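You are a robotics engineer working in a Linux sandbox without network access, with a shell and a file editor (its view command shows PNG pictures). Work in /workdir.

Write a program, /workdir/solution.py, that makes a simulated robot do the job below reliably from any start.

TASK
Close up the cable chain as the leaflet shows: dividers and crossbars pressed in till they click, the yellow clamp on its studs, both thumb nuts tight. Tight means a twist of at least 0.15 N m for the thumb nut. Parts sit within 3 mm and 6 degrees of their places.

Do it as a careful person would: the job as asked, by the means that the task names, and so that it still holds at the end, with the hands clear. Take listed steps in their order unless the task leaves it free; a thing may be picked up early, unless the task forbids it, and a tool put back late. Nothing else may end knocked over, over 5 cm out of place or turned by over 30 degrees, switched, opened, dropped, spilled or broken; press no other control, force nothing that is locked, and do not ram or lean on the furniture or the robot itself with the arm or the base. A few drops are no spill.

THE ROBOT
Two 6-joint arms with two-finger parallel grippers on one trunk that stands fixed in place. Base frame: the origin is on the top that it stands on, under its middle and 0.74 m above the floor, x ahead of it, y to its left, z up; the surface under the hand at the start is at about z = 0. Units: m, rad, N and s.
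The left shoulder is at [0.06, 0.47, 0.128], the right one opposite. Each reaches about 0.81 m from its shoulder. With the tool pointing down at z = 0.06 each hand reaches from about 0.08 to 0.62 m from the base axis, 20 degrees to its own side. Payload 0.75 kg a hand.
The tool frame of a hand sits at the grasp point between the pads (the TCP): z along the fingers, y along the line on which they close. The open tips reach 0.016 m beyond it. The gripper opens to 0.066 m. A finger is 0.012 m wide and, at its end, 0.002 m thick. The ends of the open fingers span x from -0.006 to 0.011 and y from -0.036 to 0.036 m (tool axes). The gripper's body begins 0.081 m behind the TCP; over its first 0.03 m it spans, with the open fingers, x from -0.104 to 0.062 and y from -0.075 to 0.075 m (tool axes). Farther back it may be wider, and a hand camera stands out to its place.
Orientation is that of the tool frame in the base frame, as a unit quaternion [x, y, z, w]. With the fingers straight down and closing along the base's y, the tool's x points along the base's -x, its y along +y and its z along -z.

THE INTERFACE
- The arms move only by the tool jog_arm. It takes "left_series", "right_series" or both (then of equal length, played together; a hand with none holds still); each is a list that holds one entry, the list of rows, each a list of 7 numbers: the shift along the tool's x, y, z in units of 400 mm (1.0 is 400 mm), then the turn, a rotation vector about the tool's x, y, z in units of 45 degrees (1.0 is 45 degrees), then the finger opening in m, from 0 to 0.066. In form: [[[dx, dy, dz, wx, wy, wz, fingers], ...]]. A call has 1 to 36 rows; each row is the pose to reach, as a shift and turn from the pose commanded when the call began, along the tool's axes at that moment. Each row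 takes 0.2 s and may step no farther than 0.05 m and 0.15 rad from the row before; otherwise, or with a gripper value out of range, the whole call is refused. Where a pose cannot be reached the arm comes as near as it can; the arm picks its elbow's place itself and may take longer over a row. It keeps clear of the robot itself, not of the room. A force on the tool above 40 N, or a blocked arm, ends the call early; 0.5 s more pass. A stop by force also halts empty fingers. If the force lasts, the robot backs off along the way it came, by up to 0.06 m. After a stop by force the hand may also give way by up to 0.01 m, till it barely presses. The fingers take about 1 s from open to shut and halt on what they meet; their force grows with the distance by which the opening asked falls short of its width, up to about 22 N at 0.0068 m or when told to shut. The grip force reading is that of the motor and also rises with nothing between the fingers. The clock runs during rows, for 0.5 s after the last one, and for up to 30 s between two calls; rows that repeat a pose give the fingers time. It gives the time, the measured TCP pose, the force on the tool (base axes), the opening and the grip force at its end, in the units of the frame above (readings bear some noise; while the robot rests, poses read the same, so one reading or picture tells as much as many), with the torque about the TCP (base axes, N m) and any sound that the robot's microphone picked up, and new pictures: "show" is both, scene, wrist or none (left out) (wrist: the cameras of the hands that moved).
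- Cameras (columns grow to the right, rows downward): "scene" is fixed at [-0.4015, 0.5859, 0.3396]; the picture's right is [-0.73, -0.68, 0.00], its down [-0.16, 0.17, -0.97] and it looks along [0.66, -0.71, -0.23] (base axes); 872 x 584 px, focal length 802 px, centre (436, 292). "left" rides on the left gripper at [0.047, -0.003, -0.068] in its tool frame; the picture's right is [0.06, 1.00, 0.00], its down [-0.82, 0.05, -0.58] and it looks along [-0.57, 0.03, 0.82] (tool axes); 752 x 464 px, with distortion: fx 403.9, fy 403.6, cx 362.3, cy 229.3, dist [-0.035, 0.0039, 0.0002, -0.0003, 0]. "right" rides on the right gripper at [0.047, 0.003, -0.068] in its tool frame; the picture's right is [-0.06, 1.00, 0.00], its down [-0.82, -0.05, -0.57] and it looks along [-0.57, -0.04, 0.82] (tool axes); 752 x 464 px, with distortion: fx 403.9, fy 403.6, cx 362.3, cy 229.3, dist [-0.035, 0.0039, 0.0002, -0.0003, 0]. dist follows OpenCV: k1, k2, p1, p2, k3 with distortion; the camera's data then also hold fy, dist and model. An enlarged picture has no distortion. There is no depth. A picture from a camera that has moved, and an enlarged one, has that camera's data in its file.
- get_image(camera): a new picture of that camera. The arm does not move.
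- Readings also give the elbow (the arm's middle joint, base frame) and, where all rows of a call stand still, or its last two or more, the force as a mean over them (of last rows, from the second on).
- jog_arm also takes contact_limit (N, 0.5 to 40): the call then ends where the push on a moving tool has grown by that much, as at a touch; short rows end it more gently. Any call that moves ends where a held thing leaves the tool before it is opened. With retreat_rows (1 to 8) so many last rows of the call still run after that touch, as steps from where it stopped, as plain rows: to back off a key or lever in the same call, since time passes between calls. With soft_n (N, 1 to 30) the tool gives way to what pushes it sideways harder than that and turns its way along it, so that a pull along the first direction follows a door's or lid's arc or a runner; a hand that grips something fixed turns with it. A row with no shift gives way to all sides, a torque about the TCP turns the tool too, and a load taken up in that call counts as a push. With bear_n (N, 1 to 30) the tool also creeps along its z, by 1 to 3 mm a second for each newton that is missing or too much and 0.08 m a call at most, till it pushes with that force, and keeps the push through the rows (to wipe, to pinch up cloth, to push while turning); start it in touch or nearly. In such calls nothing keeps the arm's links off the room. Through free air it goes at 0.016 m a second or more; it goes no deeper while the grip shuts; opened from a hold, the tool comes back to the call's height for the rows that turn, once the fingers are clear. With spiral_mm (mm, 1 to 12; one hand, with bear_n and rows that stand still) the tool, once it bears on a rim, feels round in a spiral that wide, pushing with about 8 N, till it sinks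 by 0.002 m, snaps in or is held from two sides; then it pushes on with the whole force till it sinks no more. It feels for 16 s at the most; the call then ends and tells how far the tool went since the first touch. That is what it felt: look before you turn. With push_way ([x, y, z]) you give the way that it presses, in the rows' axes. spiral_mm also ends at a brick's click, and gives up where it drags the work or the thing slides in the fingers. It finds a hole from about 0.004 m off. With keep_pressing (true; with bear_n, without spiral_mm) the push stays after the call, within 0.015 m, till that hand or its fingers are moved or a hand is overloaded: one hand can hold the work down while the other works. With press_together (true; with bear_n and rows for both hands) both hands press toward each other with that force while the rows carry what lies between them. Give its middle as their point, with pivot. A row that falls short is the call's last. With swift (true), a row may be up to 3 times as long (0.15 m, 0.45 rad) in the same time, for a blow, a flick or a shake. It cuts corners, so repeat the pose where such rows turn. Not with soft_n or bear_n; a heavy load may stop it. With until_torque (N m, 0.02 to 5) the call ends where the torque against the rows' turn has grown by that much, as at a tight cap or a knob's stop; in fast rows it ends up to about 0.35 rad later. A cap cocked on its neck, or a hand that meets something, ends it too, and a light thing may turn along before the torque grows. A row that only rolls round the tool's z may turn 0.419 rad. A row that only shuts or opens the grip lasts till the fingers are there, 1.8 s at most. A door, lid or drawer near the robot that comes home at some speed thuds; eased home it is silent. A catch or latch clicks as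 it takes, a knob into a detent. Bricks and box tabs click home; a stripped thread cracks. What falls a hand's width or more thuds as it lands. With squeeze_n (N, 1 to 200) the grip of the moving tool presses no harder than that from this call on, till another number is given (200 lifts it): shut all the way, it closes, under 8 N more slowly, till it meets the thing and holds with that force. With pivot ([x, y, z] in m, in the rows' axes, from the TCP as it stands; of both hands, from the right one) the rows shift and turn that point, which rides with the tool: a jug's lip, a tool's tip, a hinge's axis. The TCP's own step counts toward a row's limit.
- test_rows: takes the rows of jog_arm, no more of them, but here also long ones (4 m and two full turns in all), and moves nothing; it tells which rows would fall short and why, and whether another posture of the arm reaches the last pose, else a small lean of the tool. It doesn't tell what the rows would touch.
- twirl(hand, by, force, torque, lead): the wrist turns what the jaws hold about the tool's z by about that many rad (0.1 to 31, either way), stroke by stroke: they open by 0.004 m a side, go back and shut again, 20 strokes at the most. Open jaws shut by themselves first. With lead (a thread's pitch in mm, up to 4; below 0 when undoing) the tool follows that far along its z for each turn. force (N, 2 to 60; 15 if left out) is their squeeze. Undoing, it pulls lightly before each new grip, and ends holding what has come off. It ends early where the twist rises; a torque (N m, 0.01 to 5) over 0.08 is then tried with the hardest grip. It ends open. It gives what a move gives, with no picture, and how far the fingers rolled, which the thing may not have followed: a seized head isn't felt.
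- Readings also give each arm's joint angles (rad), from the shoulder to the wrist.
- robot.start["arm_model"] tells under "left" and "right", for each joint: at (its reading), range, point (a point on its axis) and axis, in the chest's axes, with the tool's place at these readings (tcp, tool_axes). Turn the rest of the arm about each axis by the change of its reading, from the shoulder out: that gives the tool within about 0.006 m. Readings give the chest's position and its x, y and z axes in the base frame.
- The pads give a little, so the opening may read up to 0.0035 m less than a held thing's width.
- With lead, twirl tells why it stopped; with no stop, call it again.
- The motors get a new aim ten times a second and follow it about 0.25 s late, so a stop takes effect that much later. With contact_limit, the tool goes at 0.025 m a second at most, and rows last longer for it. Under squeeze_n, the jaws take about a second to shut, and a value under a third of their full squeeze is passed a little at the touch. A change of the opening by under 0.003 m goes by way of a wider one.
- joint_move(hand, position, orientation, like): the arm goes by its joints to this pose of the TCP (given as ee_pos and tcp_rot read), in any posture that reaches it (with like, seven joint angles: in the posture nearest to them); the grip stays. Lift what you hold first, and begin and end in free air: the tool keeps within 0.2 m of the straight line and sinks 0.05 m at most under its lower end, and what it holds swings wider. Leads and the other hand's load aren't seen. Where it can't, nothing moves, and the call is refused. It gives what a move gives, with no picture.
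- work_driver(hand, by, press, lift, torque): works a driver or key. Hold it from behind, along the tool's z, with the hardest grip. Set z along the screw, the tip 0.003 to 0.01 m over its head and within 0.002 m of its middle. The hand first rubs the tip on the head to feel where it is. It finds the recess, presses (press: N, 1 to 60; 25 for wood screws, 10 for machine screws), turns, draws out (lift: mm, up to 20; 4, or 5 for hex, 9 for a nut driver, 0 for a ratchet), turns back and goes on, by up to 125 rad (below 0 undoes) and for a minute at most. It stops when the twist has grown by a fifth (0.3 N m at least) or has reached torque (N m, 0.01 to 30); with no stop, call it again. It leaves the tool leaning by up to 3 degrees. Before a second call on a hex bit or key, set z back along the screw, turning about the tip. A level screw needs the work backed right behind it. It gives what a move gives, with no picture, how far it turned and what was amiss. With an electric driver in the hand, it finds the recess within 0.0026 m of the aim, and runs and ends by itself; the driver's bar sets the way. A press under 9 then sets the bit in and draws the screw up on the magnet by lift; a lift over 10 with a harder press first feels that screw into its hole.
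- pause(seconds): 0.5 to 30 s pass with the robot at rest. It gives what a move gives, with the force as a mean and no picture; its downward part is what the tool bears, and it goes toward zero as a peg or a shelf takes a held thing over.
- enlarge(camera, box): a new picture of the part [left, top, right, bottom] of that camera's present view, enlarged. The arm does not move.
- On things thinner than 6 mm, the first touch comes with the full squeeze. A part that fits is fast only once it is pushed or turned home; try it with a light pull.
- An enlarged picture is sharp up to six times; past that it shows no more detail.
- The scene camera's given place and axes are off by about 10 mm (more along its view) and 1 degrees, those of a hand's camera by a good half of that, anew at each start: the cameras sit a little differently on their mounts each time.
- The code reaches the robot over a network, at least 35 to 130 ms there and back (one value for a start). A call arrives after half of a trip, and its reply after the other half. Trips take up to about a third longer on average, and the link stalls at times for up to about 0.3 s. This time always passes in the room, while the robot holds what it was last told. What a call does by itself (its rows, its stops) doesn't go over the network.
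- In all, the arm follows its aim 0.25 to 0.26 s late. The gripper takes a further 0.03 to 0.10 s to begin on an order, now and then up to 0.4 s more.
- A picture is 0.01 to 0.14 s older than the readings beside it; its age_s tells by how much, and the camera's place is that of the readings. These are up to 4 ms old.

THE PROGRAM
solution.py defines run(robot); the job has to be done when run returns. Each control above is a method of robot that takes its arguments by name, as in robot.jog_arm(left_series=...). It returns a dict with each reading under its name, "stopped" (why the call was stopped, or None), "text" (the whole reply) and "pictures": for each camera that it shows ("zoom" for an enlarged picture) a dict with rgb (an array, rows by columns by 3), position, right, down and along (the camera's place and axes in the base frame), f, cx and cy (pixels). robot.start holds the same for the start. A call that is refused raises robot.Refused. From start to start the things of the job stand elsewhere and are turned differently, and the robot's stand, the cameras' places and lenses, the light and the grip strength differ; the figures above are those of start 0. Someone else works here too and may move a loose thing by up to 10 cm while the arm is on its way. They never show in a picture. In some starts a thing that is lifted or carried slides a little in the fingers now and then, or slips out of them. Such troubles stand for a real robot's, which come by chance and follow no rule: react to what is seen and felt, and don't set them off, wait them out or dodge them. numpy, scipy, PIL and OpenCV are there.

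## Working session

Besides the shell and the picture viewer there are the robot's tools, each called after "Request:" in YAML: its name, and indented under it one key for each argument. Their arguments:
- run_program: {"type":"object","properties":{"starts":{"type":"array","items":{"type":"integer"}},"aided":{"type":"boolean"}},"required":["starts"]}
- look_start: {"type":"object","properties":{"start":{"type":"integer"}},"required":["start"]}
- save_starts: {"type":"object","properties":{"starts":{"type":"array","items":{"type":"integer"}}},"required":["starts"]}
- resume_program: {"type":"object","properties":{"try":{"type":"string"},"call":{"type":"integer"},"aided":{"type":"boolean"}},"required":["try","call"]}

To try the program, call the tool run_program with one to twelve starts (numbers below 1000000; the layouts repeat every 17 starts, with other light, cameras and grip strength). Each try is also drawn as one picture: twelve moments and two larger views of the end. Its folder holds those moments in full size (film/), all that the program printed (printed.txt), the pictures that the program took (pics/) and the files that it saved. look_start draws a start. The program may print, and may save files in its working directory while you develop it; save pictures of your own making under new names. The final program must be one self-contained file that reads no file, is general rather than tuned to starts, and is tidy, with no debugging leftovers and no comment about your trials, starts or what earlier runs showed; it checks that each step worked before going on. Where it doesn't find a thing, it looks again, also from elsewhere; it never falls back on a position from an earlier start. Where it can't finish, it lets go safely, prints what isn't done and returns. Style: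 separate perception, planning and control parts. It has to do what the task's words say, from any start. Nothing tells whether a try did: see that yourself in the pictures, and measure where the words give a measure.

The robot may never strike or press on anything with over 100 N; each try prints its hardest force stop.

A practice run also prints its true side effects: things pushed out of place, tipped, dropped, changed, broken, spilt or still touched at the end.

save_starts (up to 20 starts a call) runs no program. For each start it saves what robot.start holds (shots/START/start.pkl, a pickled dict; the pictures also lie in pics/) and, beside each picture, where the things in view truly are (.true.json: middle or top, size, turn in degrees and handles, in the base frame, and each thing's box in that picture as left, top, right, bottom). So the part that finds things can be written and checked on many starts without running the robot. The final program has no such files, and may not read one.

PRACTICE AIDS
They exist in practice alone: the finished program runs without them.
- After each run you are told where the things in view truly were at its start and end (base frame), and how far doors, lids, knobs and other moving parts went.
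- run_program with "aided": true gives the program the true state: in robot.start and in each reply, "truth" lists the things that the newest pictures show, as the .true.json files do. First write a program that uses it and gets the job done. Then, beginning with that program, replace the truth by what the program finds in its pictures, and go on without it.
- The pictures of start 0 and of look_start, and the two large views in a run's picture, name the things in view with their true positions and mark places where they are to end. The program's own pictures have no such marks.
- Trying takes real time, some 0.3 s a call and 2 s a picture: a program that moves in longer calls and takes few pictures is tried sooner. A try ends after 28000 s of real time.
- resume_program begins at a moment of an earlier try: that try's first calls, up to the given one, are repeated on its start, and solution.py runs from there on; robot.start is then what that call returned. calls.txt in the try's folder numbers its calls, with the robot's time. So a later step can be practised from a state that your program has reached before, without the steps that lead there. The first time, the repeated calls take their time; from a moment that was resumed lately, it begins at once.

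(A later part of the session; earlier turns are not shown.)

```bash
cd /workdir/dev; cat src/h_plan.py src/i_arm.py
```

```text
# ======================================================================================
# Planning: grips, routes and viewpoints
# ======================================================================================

LEAN_COSTS = {0: 0.0, -10: 0.6, 10: 0.7, -20: 1.6, 20: 1.9, -30: 4.0, 30: 4.0}
MARGIN_COSTS = {6 * MM: 0.0, 3 * MM: 1.0, 1 * MM: 2.5}
STEEPEST_LEAN = 56
RELAY_COST = 2.5
DRAG_LENGTH = 0.025
RELEASE_MARGINS = (9 * MM, 6.5 * MM, 4.3 * MM)
TRAVEL_HEIGHT = 0.095
LANE_X = -0.08
NUT_FACET = np.pi / 6
STRAIGHT_ELBOW = 0.25

# Points on the gripper's body and camera, with some room to spare.
BODY = np.vstack([box('unknown', (-108, 66), (-78, 78), (-200, -79)).surface(20 * MM),
                  box('unknown', (25, 75), (-25, 25), (-80, -55)).surface(12 * MM)])


@functools.cache
def hull(opening):
    """Points on the outside of the hand at an opening in m."""
    side = opening / 2 / MM + 32
    fingers = np.vstack([s.surface(3 * MM) for s in fingers_model(opening).solids[::2]])
    carriers = box('unknown', (-28, 22), (-side, side), (-80, -41)).surface(12 * MM)
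    return np.vstack([fingers, carriers, BODY])


def downward(x, y, z, yaw, lean=0.0):
    """The hand with its fingertips at a point, leaning about the line on which they close."""
    return shift(x, y, z) @ turn(z=yaw) @ DOWN @ turn(y=lean) @ shift(*-FINGERTIP)


def raised(hand, height):
    """The hand moved up until its fingertips are at least at a height."""
    return shift(z=max(0.0, height - carry(hand, FINGERTIP)[2])) @ hand


def grips_of(kind, tilted):
    """The poses that a part may have in the hand, with their costs, the cheapest first."""
    holds = [(0.9 * rank + cost, (*hold, lean))
             for rank, hold in enumerate(kind.holds) for lean, cost in LEAN_COSTS.items()]
    holds += [(8 + 0.3 * rank, hold) for rank, hold in enumerate(kind.tilted) if tilted]
    return [(cost, inverse(downward(x * MM, y * MM, z * MM, yaw, lean)))
            for cost, (x, y, z, yaw, lean) in sorted(holds)]


def turns_of(kind):
    return [turn(z=angle) for angle in range(0, 360, kind.symmetry)]


def cheapest(options, otherwise=None):
    """The option whose first entry is the least."""
    return min(options, key=lambda option: option[0], default=otherwise)


def overlap(part, hand):
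    """How far below a part's top the lowest corner of the fingertips lies."""
    return part.top - carry(hand, FINGERTIP)[2] + 5 * MM * abs(hand[2, 0])


class Transfer:
    """How an arm is to take a part and where it is to put it.

    `grip` is the part's pose in the hand once it is `turned` into a pose that looks the same.
    """

    def __init__(self, cost, arm, part, grip, turned, margin, goal):
        self.cost, self.arm, self.part, self.grip = cost, arm, part, grip
        self.turned, self.margin, self.goal = turned, margin, goal
        self.width, self.final = part.kind.width(grip), True

    @property
    def grasp(self):
        return self.part.placed @ self.turned @ inverse(self.grip)


class Planner:
    """Chooses arms, grips and ways by what they cost in reach and in room for the hand."""

    def __init__(self, bench, arms):
        self.bench, self.arms = bench, arms

    @staticmethod
    def strain(arm, hand):
        """What it costs an arm to work at a pose and just above it."""
        if tilt(hand @ DOWN) > STEEPEST_LEAN:
            return NEVER
        cost = 0.0
        for height in (0.025, 0.0):
            joints = arm.posture(shift(z=height) @ hand)
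            if joints is None or joints[2] < STRAIGHT_ELBOW:
                return NEVER
            cost = max(cost, 10 * max(0.0, 0.6 - joints[2]) + 5 * max(0.0, abs(joints[5]) - 2.6)
                       + 3 * max(0.0, joints[2] - 2.45))
        return cost

    def crowding(self, hand, opening, without=(), wanted=4 * MM):
        """What it costs that the hand comes close to other things."""
        points = carry(hand, hull(opening))
        room = clearance(points, self.bench.known(without), wanted)
        return NEVER if min(room, points[:, 2].min()) < -1.5 * MM else 3 * (1 - room / wanted) ** 2

    def release_opening(self, hand, part, width):
        """The widest opening that there is room for when a part is let go of."""
        openings = [width + 2 * margin for margin in RELEASE_MARGINS]
        return min(openings, key=lambda opening: self.crowding(hand, opening, [part], 1.5 * MM))

    def _taking(self, arm, grip, part, bound):
        """The cost, turn and finger margin of the best way to take a part with a grip.

        Beside a thin part the fingers have to stay close, to land on what it lies on.
        """
        best = bound, None, None
        for turned in turns_of(part.kind):
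            hand = part.placed @ turned @ inverse(grip)
            cost = self.strain(arm, hand) + 0.1 * apart(hand, arm.hand)[1] / 180
            cost += 1.5 * sum(distance < 8 * MM and angle < 8
                              for distance, angle in (apart(hand, h) for h in part.failed_holds))
            option, thin = best, overlap(part, hand) <= 4.5 * MM
            for margin, narrowness in MARGIN_COSTS.items():
                if cost + narrowness < option[0] and (margin < 4 * MM or not thin):
                    crowding = self.crowding(hand, part.kind.width(grip) + 2 * margin, [part])
                    option = cheapest([option, (cost + narrowness + crowding, turned, margin)])
            if option is not best and not arm.meets_itself(hand):
                best = option
        return best

    def putting(self, arm, grip, kind, places, parts=(), height=0.0):
        """The cost and pose of the best way to bring a part to one of some places with a grip.

        The camera should face the middle of the station, as that is what it steers by.
        """
        best, opening = (NEVER, None), kind.width(grip) + 2 * RELEASE_MARGINS[-1]
        for (rank, place), turned in itertools.product(enumerate(places), turns_of(kind)):
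            hand = shift(z=height) @ place @ turned @ inverse(grip)
            cost = 0.3 * rank + 0.15 - 0.15 * unit(hand[:2, 3]) @ hand[:2, 0]
            if cost < best[0]:
                cost += self.strain(arm, hand)
            if cost < best[0]:
                cost += self.crowding(hand, opening, parts, 2 * MM)
                best = cheapest([best, (cost, place @ turned)])
        return best

    def transfer(self, parts, places, height=0.0, bound=NEVER, tilted=False):
        """The best way for one arm to bring one of the parts to one of the places, or None.

        The part is let go of at `height` above that place.
        """
        best, kind = None, parts[0].kind
        for (grip_cost, grip), arm in itertools.product(grips_of(kind, tilted), self.arms):
            if grip_cost >= bound:
                break
            put_cost, goal = self.putting(arm, grip, kind, places, parts, height)
            for part in parts if goal is not None else ():
                cost = grip_cost + put_cost + apart(part.placed, goal)[0]
                if cost < bound:
                    take_cost, turned, margin = self._taking(arm, grip, part, bound - cost)
                    if turned is not None:
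                        bound = cost + take_cost
                        best = Transfer(bound, arm, part, grip, turned, margin, goal)
        return best

    def spots(self, kind, rest=None):
        """Free places on the rack for a part, upright or lying, those best for both arms first."""
        if rest is None and kind is DIVIDERS:
            places = RACK_SEATS
        else:
            rest = turn(z=90 * (kind is CROSSBARS)) @ (kind.rests[0][0] if rest is None else rest)
            places = [shift(RACK_X * MM, y * MM, RACK_TOP * MM) @ rest for y in range(-88, 89, 44)]
        others = [(part.kind.model, part.placed) for part in self.bench.loose]
        return sorted((place for place in places
                       if clearance(carry(place, kind.model.surface), others, 0.03) > 0.025),
                      key=lambda place: abs((self.bench.calibration.station @ place)[1, 3]))

    def set_aside(self, parts):
        """The best way to put one of the parts on the rack, as upright as can be, or None."""
        kind = parts[0].kind
        for rest in [None, *(rest for rest, _ in kind.rests if 45 < tilt(rest) < 135)]:
            if best := self.transfer(parts, self.spots(kind, rest), tilted=True):
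                best.final = False
                return best
        return None

    def delivery(self, parts, seat):
        """The next transfer on the way to a seat, straight there or to the rack first, or None."""
        kind = parts[0].kind
        height = kind.engaged if kind in (CLAMPS, NUTS) else 0.0
        best = self.transfer(parts, [seat], height)
        for spot in self.spots(kind)[:2]:
            bound = (best.cost if best else NEVER) - RELAY_COST
            onward = bound > 0 and self.transfer([Part(kind, spot)], [seat], height, bound)
            first = onward and self.transfer(parts, [spot], 0.0, bound - onward.cost)
            if first:
                best, first.final = first, False
                best.cost += onward.cost + RELAY_COST
        return best or self.set_aside(parts)

    def in_the_way(self, kind, seat):
        """Loose parts of other kinds that filling a seat would shut in."""
        others = [part for other in SEATS if other is not kind
                  for part in self.bench.movable(other)]
        return [part for part in others if clearance(
            carry(part.placed, part.kind.model.surface), [(kind.model, seat)], 0.03) < 0.02]

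    def touching(self, point, yaws, part, way=np.eye(4)):
        """The arm and pose with which shut fingertips best come down on a point of a part, and
        then go some way with it. None if there are none."""
        best = NEVER, None
        for (lean, cost), yaw, arm in itertools.product(LEAN_COSTS.items(), yaws, self.arms):
            hand = downward(*point, yaw, lean)
            cost += max(self.strain(arm, hand), self.strain(arm, way @ hand))
            cost += 0.3 * apart(hand, arm.hand)[1] / 180
            if cost < best[0]:
                cost += max(self.crowding(each, 0.0, [part]) for each in (hand, way @ hand))
                best = cheapest([best, (cost, (arm, hand))])
        return best[1]

    def freeing(self, part):
        """For dragging a hemmed-in part into the open: the arm, its pose, and the way to go."""
        points = carry(part.placed, part.kind.model.surface)
        points, others = points[points[:, 2] > part.placed[2, 3]], self.bench.known([part])
        ways = DRAG_LENGTH * np.array([turn(z=yaw)[:3, 0] for yaw in range(0, 360, 30)])
        for way in sorted(ways, key=lambda way: -sum(clearance(points + share * way, others, 0.03)
                                                     for share in (0.3, 0.6, 1.0)))[:3]:
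            top = (*part.placed[:2, 3], part.top)
            if touching := self.touching(top, range(0, 360, 45), part, shift(*way)):
                return *touching, shift(*way)
        raise Mishap(f'the {part.kind.name} is out of reach')

    def strokes(self, point):
        """For turning a nut with the fingertips at a point: the arm, its pose at the beginning
        of a stroke, and the longest stroke that keeps the hand clear of the leaflet."""
        def is_free(joints, hand):
            room = clearance(carry(hand, BODY), self.bench.known(), 0.01)
            return joints[2] > STRAIGHT_ELBOW and room > 2 * MM

        hands = [shift(*point) @ turn(z=yaw) @ DOWN @ shift(z=-FINGERTIP[2])
                 for yaw in range(0, 360, 15)]
        options = []
        for arm in self.arms:
            postures = sorted(((joints, hand) for hand in hands
                               if (joints := arm.posture(hand)) is not None),
                              key=lambda posture: posture[0][5])
            for free, span in itertools.groupby(postures, lambda posture: is_free(*posture)):
                span = list(span)
                facets = min((len(span) - 1) // 2, 9)
                if free and facets:
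                    joints, hand = span[(len(span) - 1 - 2 * facets) // 2]
                    stroke = facets * NUT_FACET
                    options.append((1 / stroke + max(0.0, 0.6 - joints[2]), arm, hand, stroke))
        if not options:
            raise Mishap('no arm can turn the nut')
        return cheapest(options)[1:]

    def lookout(self, point, preferred_yaw):
        """An arm and a pose from which its camera looks down on a point, or None."""
        options = []
        for arm, yaw, (lean, cost) in itertools.product(self.arms, range(0, 360, 45),
                                                        ((20, 0.0), (0, 0.5), (-20, 1.5))):
            hand = downward(0, 0, 0, yaw, lean)
            hand = shift(*(point - carry(hand, (-0.035, 0, 0.15)))) @ hand
            cost += self.strain(arm, hand) + abs(wrap(yaw - preferred_yaw)) / 90
            if cost < NEVER and carry(hand, FINGERTIP)[2] > TRAVEL_HEIGHT:
                options.append((cost + self.crowding(hand, WIDE_OPEN, wanted=0.02), arm, hand))
        cost, arm, hand = cheapest(options, (NEVER, None, None))
        return (arm, hand) if cost < NEVER else None

    @staticmethod
    def drawn_in(arm, hand):
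        """The pose itself or, if that is too far, the next one toward the shoulder."""
        inward = unit((arm.shoulder - hand[:3, 3]) * (1, 1, 0))
        for pull in np.arange(0, 0.25, 0.01):
            joints = arm.posture(shift(*inward * pull) @ hand)
            if joints is not None and joints[2] > STRAIGHT_ELBOW:
                return shift(*inward * pull) @ hand
        raise Mishap(f'{arm.side} arm finds no way')

    def tall_things(self):
        return [thing for thing in self.bench.known() if thing[0] in (ROBOT, LEAFLET)]

    def viewpoint(self, arm, hand, back):
        """A pose drawn back toward the camera's side as far as there is room, for a better view."""
        way = back * unit(hand[:3, 0] * (1, 1, 0))
        hands = [self.drawn_in(arm, shift(*share * way) @ hand) for share in (1, 0.5, 0)]
        return max(hands, key=lambda hand: clearance(carry(hand, BODY), self.tall_things(), 5 * MM))

    def route(self, arm, goal):
        """Poses that lead up, over everything on the bench and down to a goal.

        Where the straight way passes the leaflet or the robot too closely, it takes a lane
        between the two.
        """
        ends = [self.drawn_in(arm, raised(hand, TRAVEL_HEIGHT)) for hand in (arm.hand, goal)]
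        tall = self.tall_things()
        wanted = min(clearance(carry(hand, BODY), tall, 0.017) for hand in ends) - 2 * MM
        options = []
        for by_lane in ((), (0,), (1,), (0, 1)):
            try:
                way = [ends[0], *(self.drawn_in(arm, shift(LANE_X - ends[k][0, 3]) @ ends[k])
                                  for k in by_lane), ends[1]]
            except Mishap:
                continue
            postures = [arm.posture(hand) for hand in way]
            room = min(clearance(carry(arm.hand_at(joints), BODY), tall, 0.02)
                       for a, b in zip(postures, postures[1:]) for joints in arm.line(a, b, 0.03))
            options.append((-room, way))
            if room >= wanted:
                break
        way = [arm.hand, *cheapest(options)[1]]
        return [hand for before, hand in zip(way, way[1:])
                if not any(np.allclose(hand, other, atol=MM) for other in (before, goal))] + [goal]


# ======================================================================================
# Control: moving a soft arm
# ======================================================================================

SHOULDER, WRIST_ROLL = np.eye(6)[[1, 5]]
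TRIM_JOINTS = {(0, 4, 5): 1.0, (0, 3, 5): 0.7, (0, 2, 5): 0.3}    # and how finely they move


class Arm:
    """One arm's readings and moves. Its poses are true poses of the hand in the station's frame.

    Friction holds each joint until its command leads it by more than a band around a neutral
    value; at the shoulder both grow with the hand's reach. `bias` is a running correction to the
    neutral values, and `command` an estimate of the last command.
    """

    NEUTRAL = np.array([0.0, 0.0037, -0.006, 0.0, -0.0006, 0.0])
    BAND = np.array([0.0024, 0.0057, 0.007, 0.002, 0.0033, 0.003])
    NEUTRAL_BY_REACH, BAND_BY_REACH = -0.058 * SHOULDER, 0.029 * SHOULDER
    BIAS_RANGE = np.array([0.01, 0.008, 0.012, 0.02, 0.016, 0.012])
    STIFFNESS = np.array([270.0, 225.0])

    def __init__(self, robot, side, calibration, ear):
        self.robot, self.side, self.calibration, self.ear = robot, side, calibration, ear
        self.kinematics = calibration.kinematics[side]
        self.opening = WIDE_OPEN
        self.bias = np.zeros(6)
        self.stopped = None
        self.read(robot.start)
        self.command = self.joints.copy()

    def read(self, reply):
        """Take over a reply; the joints are blended from the rounded pose and angles in it."""
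        self.reply = reply
        angles = np.array(reply[self.side + '_joint angles'])[MOVING_JOINTS]
        tool, jacobian = self.kinematics.forward(angles)
        read = Rotation.from_quat(reply[self.side + '_tcp_rot']).as_rotvec()
        miss = np.r_[reply[self.side + '_ee_pos'] - tool[:3, 3],
                     rotvec_of(pose(rotvec=read) @ inverse(tool))]
        weighted = jacobian.T * [100, 100, 100, 1, 1, 1]
        self.joints = angles + np.linalg.solve(weighted @ jacobian + np.eye(6), weighted @ miss)
        self.gap = reply[self.side + '_finger_gap']
        self.twist = -np.dot(reply[self.side + '_moment'], tool[:3, 2])
        self.ear.listen(reply)

    def hand_at(self, joints):
        return inverse(self.calibration.station) @ self.calibration.hand(self.side, joints)[0]

    @property
    def hand(self):
        return self.hand_at(self.joints)

    @property
    def fingertips(self):
        return carry(self.hand, FINGERTIP)

    @property
    def shoulder(self):
        return carry(inverse(self.calibration.station), self.kinematics.points[1])

    @property
    def lag(self):
        return self.command - self.joints

    def posture(self, hand):
        """The joint readings at which the hand has this pose, or None if it is out of reach."""
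        hand = self.calibration.station @ hand
        joints = self.calibration.joints(self.side, hand, self.kinematics.rough_posture(hand))
        distance, angle = apart(self.calibration.hand(self.side, joints)[0], hand)
        limits = self.kinematics.limits
        inside = np.all((joints > limits[:, 0] + 0.08) & (joints < limits[:, 1] - 0.08))
        return joints if inside and distance < MM and angle < 0.5 else None

    def posture_near(self, hand, joints):
        """The joint readings next to the given ones that bring the hand closest to this pose."""
        return self.calibration.joints(self.side, self.calibration.station @ hand, joints)

    def levers(self, joints):
        """How far the hand sinks with each joint's turn."""
        return -self.kinematics.forward(joints)[1][2]

    def lead_for(self, way=0.0, share=1.0, joints=None):
        """The lead that moves each joint the given way, or that rests it where that is zero."""
        reach = self.levers(self.joints if joints is None else joints)[1]
        return (self.NEUTRAL + self.NEUTRAL_BY_REACH * reach + self.bias
                + share * np.sign(way) * (self.BAND + self.BAND_BY_REACH * reach))

    def _learn_bias(self, change):
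        self.bias = np.clip(self.bias + change, -self.BIAS_RANGE, self.BIAS_RANGE)

    def _rows(self, commands):
        """The commands with more put in between wherever a step is too long for one row."""
        rows, before = [], self.command
        for command in commands:
            distance, angle = apart(*(self.kinematics.forward(c)[0] for c in (before, command)))
            only_rolls = np.abs(command - before)[:5].max() < 1e-9
            count = 1 + int(max(distance / 0.049, angle / (23.5 if only_rolls else 8.4)))
            rows += list(np.linspace(before, command, count + 1)[1:])
            before = command
        return rows

    def _series(self, commands):
        """Joint commands as the rows that the robot takes."""
        back = inverse(self.kinematics.forward(self.command)[0])
        twists = [twist_of(back @ self.kinematics.forward(c)[0]) for c in commands]
        return {self.side + '_series': [[
            [*(t[:3] / 0.4).tolist(), *(t[3:] / (np.pi / 4)).tolist(), float(self.opening)]
            for t in twists]]}

    def meets_itself(self, hand):
        """Whether the robot, to keep clear of itself, would refuse a pose or one next to it."""
        inward = unit((self.shoulder - hand[:3, 3]) * (1, 1, 0))
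        joints = self.posture(shift(*(4 * MM * inward - (0, 0, 4 * MM))) @ hand)
        if joints is None or joints[2] < 2.35:
            return False
        rows = np.linspace(self.command, joints, 4)[1:]
        return 'row 3:' in self.robot.test_rows(**self._series(rows))['text']

    def _call(self, control, **arguments):
        try:
            self.read(control(**arguments))
        except self.robot.Refused as refusal:
            raise Mishap(f'{self.side} arm refused a move: {refusal}') from refusal

    def anchor(self):
        """Rest the arm where it is by an absolute command, so that the command is known exactly."""
        self.command = self.joints + self.lead_for()
        tool = self.kinematics.forward(self.command)[0]
        self._call(self.robot.joint_move, hand=self.side, position=tool[:3, 3].tolist(),
                   orientation=Rotation.from_matrix(tool[:3, :3]).as_quat().tolist(),
                   like=np.insert(self.joints, 2, 0.0).tolist())

    def play(self, commands, **options):
        """Run through joint commands, one a row. Tells whether they ran to their end."""
        commands = self._rows(commands)
        for first in range(0, len(commands), 36):
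            part = commands[first:first + 36]
            self._call(self.robot.jog_arm, **self._series(part), **options)
            self.command, self.stopped = part[-1], self.reply['stopped']
            if self.stopped or 'out of reach' in self.reply['text']:
                self.anchor()
            if self.stopped:
                return False
        return True

    def must_play(self, commands):
        if not self.play(commands):
            raise Mishap(f'{self.side} arm {self.stopped}')

    def line(self, start, end, step):
        """Postures that lead the tool in a straight line, starting and ending gently."""
        a, b = self.kinematics.forward(start)[0], self.kinematics.forward(end)[0]
        length = np.linalg.norm(b[:3, 3] - a[:3, 3])
        sweep = np.abs(end - start)
        rolling = max(sweep[3], abs(end[5] - start[5] - (end[0] - start[0])), sweep[5] - sweep[0])
        count = int(np.ceil(1.25 * max(length / step, apart(a, b)[1] / 7.5, rolling / 0.14, 0.1)))
        postures = []
        for share in np.arange(1, count + 1) / count:
            share = 0.5 * share + 0.5 * share * share * (3 - 2 * share)
            joints = start + share * (end - start)
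            target = self.kinematics.forward(joints)[0]
            target[:3, 3] = a[:3, 3] + share * (b[:3, 3] - a[:3, 3])
            postures.append(self.kinematics.solve(target, joints))
        return postures

    def move(self, *hands, step=0.045):
        """Go through free air in straight lines, leading each joint as its friction asks."""
        path, before = [self.joints], self.hand
        for hand in hands:
            distance, angle = apart(before, hand)
            close = distance < 0.03 and angle < 10
            goal = self.posture_near(hand, path[-1]) if close else self.posture(hand)
            if goal is None:
                raise Mishap(f'{self.side} arm cannot reach its goal')
            path += self.line(path[-1], goal, step)
            before = hand
        commands, way, held = [], np.zeros(6), self.joints
        for joints in path[1:]:
            moves = np.abs(joints - held) > 0.001
            way, held = np.where(moves, joints - held, way), np.where(moves, joints, held)
            commands.append(joints + self.lead_for(way, joints=joints))
        self.must_play(commands + commands[-1:])
        if apart(self.hand, hands[-1])[0] > 0.025:
            raise Mishap(f'{self.side} arm is held up')
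        steady = (path[-1] - path[-4:][0]) * np.sign(way) > 0.01
        self._learn_bias(0.35 * (self.lag - self.lead_for(way)) * steady)

    def grip(self, opening):
        self.opening = opening
        self.must_play([self.command])

    def relax(self, bearing=0.0):
        """Stop pushing, wherever the hand is. With `bearing` near 1 it is about to sink."""
        self.must_play([self.joints + self.lead_for(SHOULDER, bearing)])

    def unwind(self):
        """Turn back any joint that stands near the end of its range."""
        limits = self.kinematics.limits
        self.must_play([np.clip(self.command, limits[:, 0] + 0.15, limits[:, 1] - 0.15)])

    def landing(self, held, goal, radius):
        """How far from a goal a held frame would land if the shoulder alone lowered it.

        The third number is the turn about the vertical as an arc of the given radius. Also gives
        how the three change with each joint.
        """
        hand, goal = self.calibration.station @ self.hand, self.calibration.station @ goal
        jacobian = self.kinematics.forward(self.joints)[1]
        rates = jacobian[:3] + np.cross(jacobian[3:].T, hand[:3, :3] @ held[:3, 3]).T
        fall = np.c_[np.eye(2), -rates[:2, 1] / rates[2, 1]]
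        miss = np.r_[fall @ (hand @ held - goal)[:3, 3], rotvec_of(hand @ held @ inverse(goal))[2]]
        scale = np.array([1, 1, radius])
        return miss * scale, np.vstack([fall @ rates, jacobian[5]]) * scale[:, None]

    def aim(self, held, goal, radius, tolerance=0.5 * MM, tries=10):
        """Trim the three joints best fit for it until the held frame would land on the goal.

        The robot overlooks tiny changes of its command, so each trim comes with a nudge to the
        shoulder that stays within that joint's friction.
        """
        bias = self.bias
        for trim in range(tries):
            miss, rates = self.landing(held, goal, radius)
            if np.abs(miss).max() < tolerance * (1 + 0.06 * trim):
                return
            chosen = max(TRIM_JOINTS,
                         key=lambda three: TRIM_JOINTS[three] * abs(np.linalg.det(rates[:, three])))
            way = np.zeros(6)
            way[list(chosen)] = -np.linalg.solve(rates[:, chosen], miss)
            way *= np.abs(way) * np.linalg.norm(rates, axis=0) > 0.7 * tolerance
            command = self.joints + 0.9 * way + self.lead_for(way, 0.7)
            self.must_play([command - 0.008 * SHOULDER, command])
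            self._learn_bias(0.25 * (self.lag - self.lead_for(way, 0.7)) * (way != 0))
        self.bias = bias

    def sink(self, depth, force=0.0):
        """Lower the hand by the shoulder alone, and press with a force where it is held up."""
        levers = self.levers(self.joints)
        way = SHOULDER * max(depth, 0.3 * MM) / levers[1]
        start = self.joints + self.lead_for(way)
        way[1:3] += force * levers[1:3] / self.STIFFNESS
        self.must_play([start + way / 2, start + way])
        overshoot = max(0.0, self.lead_for(way)[1] - self.lag[1])
        self._learn_bias(-0.5 * overshoot * SHOULDER)

    def slide(self, way, force):
        """Shift the hand some way while it presses down with a force."""
        goal = self.posture_near(way @ self.hand, self.joints)
        lead = self.lead_for(goal - self.joints)
        lead[1:3] += force * self.levers(self.joints)[1:3] / self.STIFFNESS
        self.must_play(np.linspace(self.joints, goal, 11) + lead)

    def roll(self, angle, pace=0.4, **options):
        """Turn the hand about its own axis, `pace` rad a row. Tells whether it got there."""
        count = max(1, int(np.ceil(abs(angle) / pace)))
        end = self.command + WRIST_ROLL * angle
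        return self.play(np.linspace(self.command, end, count + 1)[1:], **options)
```

```bash
cd /workdir/dev; cat src/i_skill.py
```

```text
# ======================================================================================
# Control: what one arm can do
# ======================================================================================

NUDGES = np.array([(0, 0), (0, 0), (0.9, 0), (-0.9, 0), (0, 0.9), (0, -0.9)]) * MM
SLIPS = [np.eye(4), shift(x=0.005), shift(x=-0.005), shift(z=0.005), turn(y=10), turn(y=-10)]
GRIP_SLACK = np.r_[2.5 * MM, 0.8 * MM, 2 * MM, np.radians([1.0, 3.0, 1.0])]
PRESS_FORCES = (6, 10, 14, 18, 22, 27)
TIGHT, TIGHT_ENOUGH = 0.30, 0.22    # N m as read, which includes the friction of the wrist
THREAD_PITCH = 1 * MM
LOWEST_TIPS = 0.042    # turning any lower, the fingers would meet the chain's end bracket


class Worker:
    """An arm with its camera. `load` is the part that it holds, `grip` its pose in the hand."""

    def __init__(self, arm, bench, planner):
        self.arm, self.eye, self.bench, self.planner = arm, Eye(arm), bench, planner
        self.load, self.grip = None, np.eye(4)

    def travel(self, hand):
        self.arm.move(*self.planner.route(self.arm, hand))

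    def rise(self, height, step=0.03):
        self.arm.move(self.planner.drawn_in(self.arm, shift(z=height) @ self.arm.hand), step=step)

    def look(self):
        """A new view, which also refreshes the calibration where it shows the station."""
        view = self.eye.shoot()
        self.bench.sight(view, [(self.load.kind.model, view.hand @ self.grip)] if self.load else [])
        return view

    def feels(self, width):
        """Whether the shut fingers have something of about this width between them."""
        return max(width - 4 * MM, 1.2 * MM) < self.arm.gap < width + 2 * MM

    @property
    def holds_load(self):
        return self.load is not None and self.feels(self.load.kind.width(self.grip))

    def look_at(self, part, hand, opening):
        """See where a part is from above the pose at which the hand is to meet it."""
        self.arm.opening = opening
        back = 0.025 + 0.08 * max(0.0, -hand[2, 0])
        self.travel(self.planner.viewpoint(self.arm, shift(z=0.07) @ hand, back))
        self.bench.find_again(self.look(), part, (24, 12, 5, 3))

    def approach(self, plan):
        """Go and look at a part. Tells whether it lies as the plan took it to."""
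        part, before = plan.part, plan.part.placed
        part.failed_holds.append(plan.grasp)
        self.look_at(part, plan.grasp, plan.width + 2 * plan.margin)
        part.failed_holds.pop()
        return part.kind.alike(before, part.placed, 6 * MM, 8)

    def pick(self, plan):
        """Take a part that the hand has approached."""
        arm, part, kind = self.arm, plan.part, plan.part.kind
        span = overlap(part, plan.grasp)
        part.failed_holds.append(plan.grasp)
        arm.move(shift(z=span + 0.012) @ plan.grasp, step=0.03)
        self.bench.find_again(self.look(), part, (14, 6, 3))
        if plan.margin < 4 * MM:
            arm.move(shift(z=span + 4 * MM) @ plan.grasp, step=0.03)
            tips = shift(*FINGERTIP)
            arm.aim(tips, shift(z=span) @ plan.grasp @ tips, 0.012)
            arm.sink((arm.hand - plan.grasp)[2, 3], 2)
        else:
            arm.move(shift(z=1 * MM) @ plan.grasp, step=0.015)
        if (arm.hand - plan.grasp)[2, 3] > 2 * MM:
            arm.sink((arm.hand - plan.grasp)[2, 3])
        arm.relax(0.5)
        if apart(arm.hand, plan.grasp)[0] > 6 * MM:
            raise Mishap(f'the fingers do not get around the {kind.name}')
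        sideways, _, deep, _, pitch, _ = twist_of(
            inverse(arm.hand) @ part.placed @ plan.turned @ inverse(plan.grip))
        arm.grip(0.0)
        if not self.feels(plan.width):
            raise Mishap(f'missed the {kind.name}')
        self.bench.loose.remove(part)
        self.load, self.grip = part, pose((sideways, 0, deep), (0, pitch, 0)) @ plan.grip
        part.failed_holds, part.stuck = [], False
        self.bench.failed_lifts.append(part.placed[:3, 3])
        self.rise(0.02, step=0.012)
        if not self.holds_load:
            raise Mishap(f'the {kind.name} slipped out')
        self.bench.failed_lifts.pop()

    def check_grip(self):
        """Measure in a new view how the load lies in the fingers."""
        kind, view = self.load.kind, self.look()
        if not self.holds_load:
            raise Mishap(f'lost the {kind.name}')
        slack = np.kron(np.eye(2), np.abs(self.grip[:3, :3].T)) @ GRIP_SLACK
        slack[5] = kind.slack[5] if kind is NUTS else slack[5]
        tips = inverse(self.grip) @ shift(*FINGERTIP)
        fit = self.bench.fit(view, Part(kind, view.hand @ self.grip),
                             [tips @ slip @ inverse(tips) for slip in SLIPS], (36, 18, 8, 3), slack,
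                             least=0.42)
        if fit is None:
            raise Mishap(f'cannot see the {kind.name} in the fingers')
        self.grip = inverse(view.hand) @ fit.placed

    def height_over(self, goal):
        return (self.arm.hand @ self.grip - goal)[2, 3]

    def holding_at(self, goal, height):
        """The hand's pose that holds the load at a height over a goal."""
        return shift(z=height) @ goal @ inverse(self.grip)

    def insert(self, goal):
        """Bring the load over its seat and lower it until it has gone in."""
        arm, kind = self.arm, self.load.kind
        foot = shift(z=kind.model.low[2])
        self.travel(self.holding_at(goal, kind.touch + 0.025))
        self.check_grip()
        for nudge in NUDGES:
            arm.move(self.holding_at(goal, kind.touch + 5 * MM), step=0.03)
            self.check_grip()
            if self.height_over(goal) < kind.touch + 1 * MM:
                self.rise(kind.touch + 4 * MM - self.height_over(goal))
            arm.aim(self.grip @ foot, shift(*nudge, kind.touch) @ goal @ foot, kind.radius)
            arm.sink(self.height_over(goal) - kind.touch + 3 * MM)
            arm.sink(np.clip(self.height_over(goal) - kind.engaged + 2 * MM, 0, 3 * MM), 3)
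            if self.height_over(goal) < kind.engaged:
                return
        raise Mishap(f'the {kind.name} does not go in')

    def withdraw(self, part):
        """Lift the fingers clear of a part."""
        self.rise(max(part.top + 8 * MM - self.arm.fingertips[2], 0.01), step=0.012)

    def release(self):
        """Let go of the load, which is a loose part from then on, and return it."""
        part, self.load = self.load, None
        part.placed = self.arm.hand @ self.grip
        self.bench.loose.append(part)
        self.arm.relax(0.75)
        self.arm.grip(self.planner.release_opening(self.arm.hand, part, part.kind.width(self.grip)))
        self.withdraw(part)
        return part

    def lay_down(self, goal):
        """Put the load on the rack."""
        if self.load.kind is DIVIDERS and tilt(goal) < 1:
            self.insert(goal)
        else:
            self.travel(self.holding_at(goal, 0.02))
            self.check_grip()
            self.arm.move(self.holding_at(goal, 3 * MM), step=0.02)
        self.arm.sink(self.height_over(goal), 1)
        self.release()

    def press(self):
        """Press down ever harder until something clicks."""
        for force in PRESS_FORCES:
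            if not self.arm.ear.has_clicked:
                self.arm.sink(1 * MM, force)

    def touch(self, hand):
        """Bring the shut fingertips down to a pose, where they meet something."""
        arm, over = self.arm, shift(z=8 * MM) @ hand
        arm.opening = 0.0
        if apart(arm.hand, over)[0] < 0.06 and arm.fingertips[2] > carry(over, FINGERTIP)[2]:
            arm.move(over, step=0.02)
        else:
            self.travel(over)
        arm.grip(0.0)
        tips = shift(*FINGERTIP)
        arm.aim(tips, hand @ tips, 0.005, tolerance=1.2 * MM)
        arm.sink((arm.hand - hand)[2, 3])

    def press_on(self, hand, part):
        """Press on a part with the shut fingertips at a pose."""
        self.touch(hand)
        if part.kind in CLICKING:
            self.press()
        else:
            self.arm.sink(1 * MM, 4)
        self.withdraw(part)

    def drag(self, hand, way, part):
        """Slide a part some way with the shut fingertips on its top."""
        self.touch(hand)
        self.arm.sink(1 * MM, 2)
        self.arm.slide(way, 3)
        part.placed = way @ part.placed
        self.withdraw(part)

    def inspect(self, part):
        """Step back from a part just worked on, and see where it is."""
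        arm = self.arm
        above = raised(shift(z=5 * MM) @ arm.hand, WALL_TOP * MM + 0.02)
        back = 0.035 if part.kind is CROSSBARS and arm.gap < MM else 0.006
        arm.opening = max(arm.opening, 0.04)
        arm.move(self.planner.drawn_in(arm, above),
                 self.planner.viewpoint(arm, shift(z=0.008) @ above, back), step=0.025)
        self.bench.find_again(self.look(), part, (16, 6, 3))

    def centre(self, start, height):
        """Bring the open fingers back around a nut at a height where they have strayed."""
        arm, tips = self.arm, shift(z=FINGERTIP[2])
        height = max(height + 1.5 * MM, LOWEST_TIPS + 2.5 * MM)
        hand = shift(z=height - (start @ tips)[2, 3]) @ start
        for _ in range(3):
            miss = (arm.hand @ tips - hand @ tips)[:3, 3]
            if np.linalg.norm(miss[:2]) < 2 * MM and LOWEST_TIPS - height < miss[2] < 2.5 * MM:
                return
            if miss[2] < 2 * MM:
                arm.move(shift(z=3.5 * MM) @ hand, step=0.02)
            arm.aim(tips, hand @ tips, 0.003, tolerance=0.7 * MM)
            arm.sink((arm.hand - hand)[2, 3])

    def tighten(self):
        """Turn on in small steps. Tells whether the nut is tight.

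        A weak grip slides before the twist is high; then a lower one and some more steps will do.
        """
        arm, twists = self.arm, []
        while len(twists) < 9 or max(twists) > TIGHT_ENOUGH:
            arm.must_play([arm.command + 0.08 * WRIST_ROLL] * 4)
            twists.append(arm.twist)
            if twists[-1] > TIGHT or max(twists[:-3], default=0) > TIGHT_ENOUGH:
                return True
        return False

    def screw(self, nut, start, stroke):
        """Run a nut down its stud in strokes that begin at the pose `start`, and tighten it."""
        arm, wide = self.arm, NUTS.spans[0] + 2 * RELEASE_MARGINS[0]
        arm.opening = wide
        self.travel(shift(z=0.03) @ start)
        self.bench.find_again(self.look(), nut, (16, 6, 3))
        arm.move(shift(z=8 * MM) @ start, step=0.02)
        turned, stiff = 0.0, False
        while turned < 70:
            self.centre(start, nut.placed[2, 3] - THREAD_PITCH * turned / (2 * np.pi))
            first = arm.joints[5]
            arm.grip(0.0)
            if not self.feels(NUTS.spans[0]):
                raise Mishap('the nut is not between the fingers')
            tight = stiff and self.tighten()
            stiff = not stiff and not arm.roll(stroke, pace=0.3, until_torque=0.15)
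            if tight:
                arm.relax()
            arm.grip(wide)
            if tight:
                return self.withdraw(nut)
            turned += max(arm.joints[5] - first, 1.0)
            if not arm.roll(first - arm.joints[5]):
                raise Mishap('the fingers catch on something beside the nut')
        raise Mishap('the nut does not get tight')
```

```bash
cd /workdir/dev; cat src/j_job.py
```

```text
# ======================================================================================
# The job
# ======================================================================================

# Fingertip places (mm), headings and leans of the left hand in the base frame, mirrored for the
# right one: where it looks at the bench from, and where it waits.
OUTLOOKS = [(330, 270, 250, 90, 20), (380, 330, 250, -20, 15), (170, 100, 230, 0, 20),
            (310, 340, 250, -90, 20), (220, 230, 250, -135, 20), (340, 130, 190, -180, 15)]
PARKING = (300, 420, 220, -45, 0)
SEARCH_GRID = [(x * MM, y * MM, 0.0) for x in (90, 230, 370, 510) for y in range(-520, 521, 130)]
BEHIND_CHAIN = np.array([0.085, -0.08, 0.0])
SEARCH_STOPS = 80
TRIES = 8


def attempt(step, *arguments):
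    """Do a step and give what went wrong, or None. Equations without a solution count as such."""
    try:
        step(*arguments)
    except (Mishap, ValueError) as mishap:
        print(mishap)
        return mishap
    return None


class Job:
    """Surveys the bench and then fills the seats in the leaflet's order."""

    def __init__(self, robot):
        start = robot.start
        self.calibration = Calibration({
            side: Kinematics(start['arm_model'][side], start['chest position']) for side in SIDES})
        self.bench, self.ear = Bench(self.calibration), Ear()
        self.arms = [Arm(robot, side, self.calibration, self.ear) for side in SIDES]
        self.planner = Planner(self.bench, self.arms)
        self.workers = {arm: Worker(arm, self.bench, self.planner) for arm in self.arms}
        self.busy = None
        self.open_seats = {kind: list(seats) for kind, seats in SEATS.items()}

    def mirrored(self, arm, x, y, z, yaw, lean):
        side = 1 if arm.side == 'left' else -1
        hand = downward(x * MM, side * y * MM, z * MM, side * yaw, lean)
        return inverse(self.calibration.station) @ hand

    def park(self):
        if self.busy:
            self.busy.travel(self.mirrored(self.busy.arm, *PARKING))
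            self.busy = None

    def use(self, arm):
        """The arm's worker, once the other arm is out of the way."""
        if self.busy is not self.workers[arm]:
            self.park()
            self.busy = self.workers[arm]
        return self.busy

    def tour(self, arm):
        """Look around with one hand until its camera and the station are known."""
        eye, views = self.workers[arm].eye, []
        for offset in ((0, 0, 0, 0, 0), (-30, -30, -20, 15, -10), (-50, 20, 10, -20, -5)):
            for outlook in OUTLOOKS:
                arm.move(self.mirrored(arm, *np.add(outlook, offset)))
                views.append(eye.shoot())
            arm.move(self.mirrored(arm, *PARKING))
            if eye.find_mount(views[-6::3]) and self.bench.find_station(views[-6:]):
                return views
        raise Mishap('the cable chain was not found')

    def survey(self):
        left, right = self.arms
        left.anchor()
        right.anchor()
        right.move(self.mirrored(right, *PARKING))
        views = self.tour(left) + self.tour(right)
        self.bench.find_leaflet(views)
        for kind in SEATS:
            self.bench.discover(views, kind)

    def search(self, kind, stops):
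        """Look for a missing part from place to place, beginning where it was lost."""
        near = self.bench.last_lost.get(kind, BEHIND_CHAIN) * (1, 1, 0)
        grid = sorted(carry(inverse(self.calibration.station), SEARCH_GRID),
                      key=lambda point: np.linalg.norm(point - near))
        missing = self.bench.missing(kind)
        self.bench.unsought.discard(kind)
        for point, yaw in list(itertools.product([near, *grid], (180, 45)))[:stops]:
            if lookout := self.planner.lookout(point, yaw):
                worker = self.use(lookout[0])
                worker.arm.opening = WIDE_OPEN
                worker.travel(lookout[1])
                self.bench.discover([worker.look()], kind, anyhow=True)
                if self.bench.missing(kind) < missing:
                    return

    def take_stock(self, kind):
        """Look for a part that has just gone missing, and everywhere if no other one is left."""
        if self.bench.missing(kind) > 0 and not self.bench.movable(kind):
            self.search(kind, SEARCH_STOPS)
        elif self.bench.missing(kind) > 0 and kind in self.bench.unsought:
            self.search(kind, 4)
        if not self.bench.movable(kind):
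            trouble = 'cannot be lifted' if self.bench.of(kind) else 'was not found'
            raise Impasse(f'a {kind.name} {trouble}')

    def free(self, part):
        """Drag a part that the fingers cannot get around into the open."""
        for _ in range(2):
            arm, hand, way = self.planner.freeing(part)
            worker, before = self.use(arm), part.placed
            worker.look_at(part, hand, 0.04)
            if part.kind.alike(before, part.placed, 3 * MM, 8):
                worker.drag(hand, way, part)
                return worker.inspect(part)

    def fetch(self, parts, plan_for):
        """Take up one of the parts, planning anew as long as it is not where it was seen."""
        for _ in range(6):
            plan = plan_for(parts)
            if plan is None:
                self.free(parts[0])
            elif (worker := self.use(plan.arm)).approach(plan):
                worker.pick(plan)
                return worker, plan
        raise Mishap(f'the {parts[0].kind.name} cannot be taken')

    def candidates(self, kind):
        """The loose parts to choose from: one that lies in the chain has to be taken first."""
        parts = self.bench.movable(kind)
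        return [part for part in parts if kind in CLICKING and abs(part.placed[0, 3]) < 0.06
                and -0.25 < part.placed[1, 3] < 0.2] or parts

    def deliver(self, kind, seat):
        """Bring a part into the mouth of a seat, by way of the rack if need be."""
        for part in self.planner.in_the_way(kind, seat):
            worker, plan = self.fetch([part], self.planner.set_aside)
            worker.lay_down(plan.goal)
        for _ in range(5):
            worker, plan = self.fetch(self.candidates(kind),
                                      lambda parts: self.planner.delivery(parts, seat))
            if plan.final:
                worker.insert(plan.goal)
                if kind is DIVIDERS:
                    worker.press()
                part = worker.release()
                if kind is CLAMPS:
                    part.placed = seat
                if kind is not NUTS and not self.ear.has_clicked:
                    worker.inspect(part)
                return part
            worker.lay_down(plan.goal)
        raise Mishap(f'the {kind.name} cannot be brought to its place')

    @staticmethod
    def in_mouth(part, seat):
        """Whether a part needs nothing more than to be pressed or screwed home."""
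        lowered = shift(z=-np.clip((part.placed - seat)[2, 3], 0, part.kind.engaged)) @ part.placed
        return not part.stuck and part.kind.alike(lowered, seat, 3 * MM, 8)

    def is_home(self, part, seat):
        if part.kind in CLICKING:
            return self.ear.has_clicked
        return part.kind.alike(part.placed, seat, 2.5 * MM, 4)

    def press_at(self, part, seat, along=0.0):
        """Press once on a part in its seat, some share of the way from its middle to an end."""
        kind = part.kind
        point = carry(seat, (0, along * kind.radius * (kind is not DIVIDERS), kind.model.high[2]))
        point[2] += max(0.0, (part.placed - seat)[2, 3])
        yaw = heading(seat) + kind.holds[0][3]
        arm, hand = self.planner.touching(point, (yaw, yaw + 180), part) or (None, None)
        if arm:
            self.use(arm).press_on(hand, part)
        return arm

    def press_home(self, part, seat):
        """Press on a part in the mouth of its seat, in the middle and then toward its ends."""
        kind = part.kind
        for along in (0.0, 0.7, -0.7):
            if self.is_home(part, seat):
                return
            if not self.in_mouth(part, seat):
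                raise Mishap(f'the {kind.name} is not in its place')
            if self.press_at(part, seat, along) and not self.ear.has_clicked:
                self.busy.inspect(part)
        if not self.is_home(part, seat):
            part.stuck = True
            raise Mishap(f'the {kind.name} does not go home')

    def screw_home(self, nut, seat):
        arm, start, stroke = self.planner.strokes(seat[:3, 3] + (0, 0, 4 * MM))
        worker = self.use(arm)
        worker.screw(nut, start, stroke)
        nut.placed = seat
        worker.inspect(nut)
        if not self.is_home(nut, seat):
            raise Mishap('the nut is not down on the clamp')

    def fit_part(self, kind, seat):
        """Put one part in its seat and make it fast."""
        self.take_stock(kind)
        begun = [part for part in self.bench.of(kind) if self.in_mouth(part, seat)]
        part = begun[0] if begun else self.deliver(kind, seat)
        (self.screw_home if kind is NUTS else self.press_home)(part, seat)
        part.placed = seat
        self.bench.loose.remove(part)
        self.bench.fitted.append(part)

    def recover(self):
        """After a mishap: put down what is still held, open the fingers and lift the hand."""
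        worker = self.busy
        if worker is None:
            return
        arm, part = worker.arm, worker.load
        if worker.holds_load:
            try:
                spots = self.planner.spots(part.kind)
                _, goal = self.planner.putting(arm, worker.grip, part.kind, spots)
                if goal is not None:
                    return worker.lay_down(goal)
            except Mishap as mishap:
                print(mishap)
        if worker.load:
            self.bench.lose(part, arm.fingertips)
            worker.load = None
        arm.anchor()
        arm.grip(min(max(arm.opening, arm.gap + 2 * RELEASE_MARGINS[-1]), WIDE_OPEN))
        arm.unwind()
        if arm.fingertips[2] < TRAVEL_HEIGHT - 5 * MM:
            worker.rise(TRAVEL_HEIGHT - arm.fingertips[2])

    def persist(self, step, *arguments):
        """Do a step, trying again after mishaps. Tells whether that succeeded."""
        self.ear.await_click()
        for _ in range(TRIES):
            mishap = attempt(step, *arguments)
            if mishap is None or isinstance(mishap, Impasse):
                return mishap is None
            attempt(self.recover)
        return False

    def has_popped(self):
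        """Whether fewer parts were heard to snap in and stay than have been fitted."""
        return self.ear.snapped_in < sum(part.kind in CLICKING for part in self.bench.fitted)

    def work(self):
        self.survey()
        for kind, seats in self.open_seats.items():
            seats[:] = [seat for seat in seats if not self.persist(self.fit_part, kind, seat)]
            for part in self.bench.fitted:
                if part.kind is kind and kind in CLICKING and self.has_popped():
                    self.persist(self.press_at, part, part.placed)
            if seats:
                break

    def report(self):
        undone = [f'{len(seats)} {kind.name}(s)'
                  for kind, seats in self.open_seats.items() if seats]
        undone += ['a part that popped out again'] * self.has_popped()
        print(f'Not fitted: {", ".join(undone)}.' if undone else 'The cable chain is closed up.')


def run(robot):
    job = Job(robot)
    attempt(job.work)
    job.persist(job.park)
    job.report()
```

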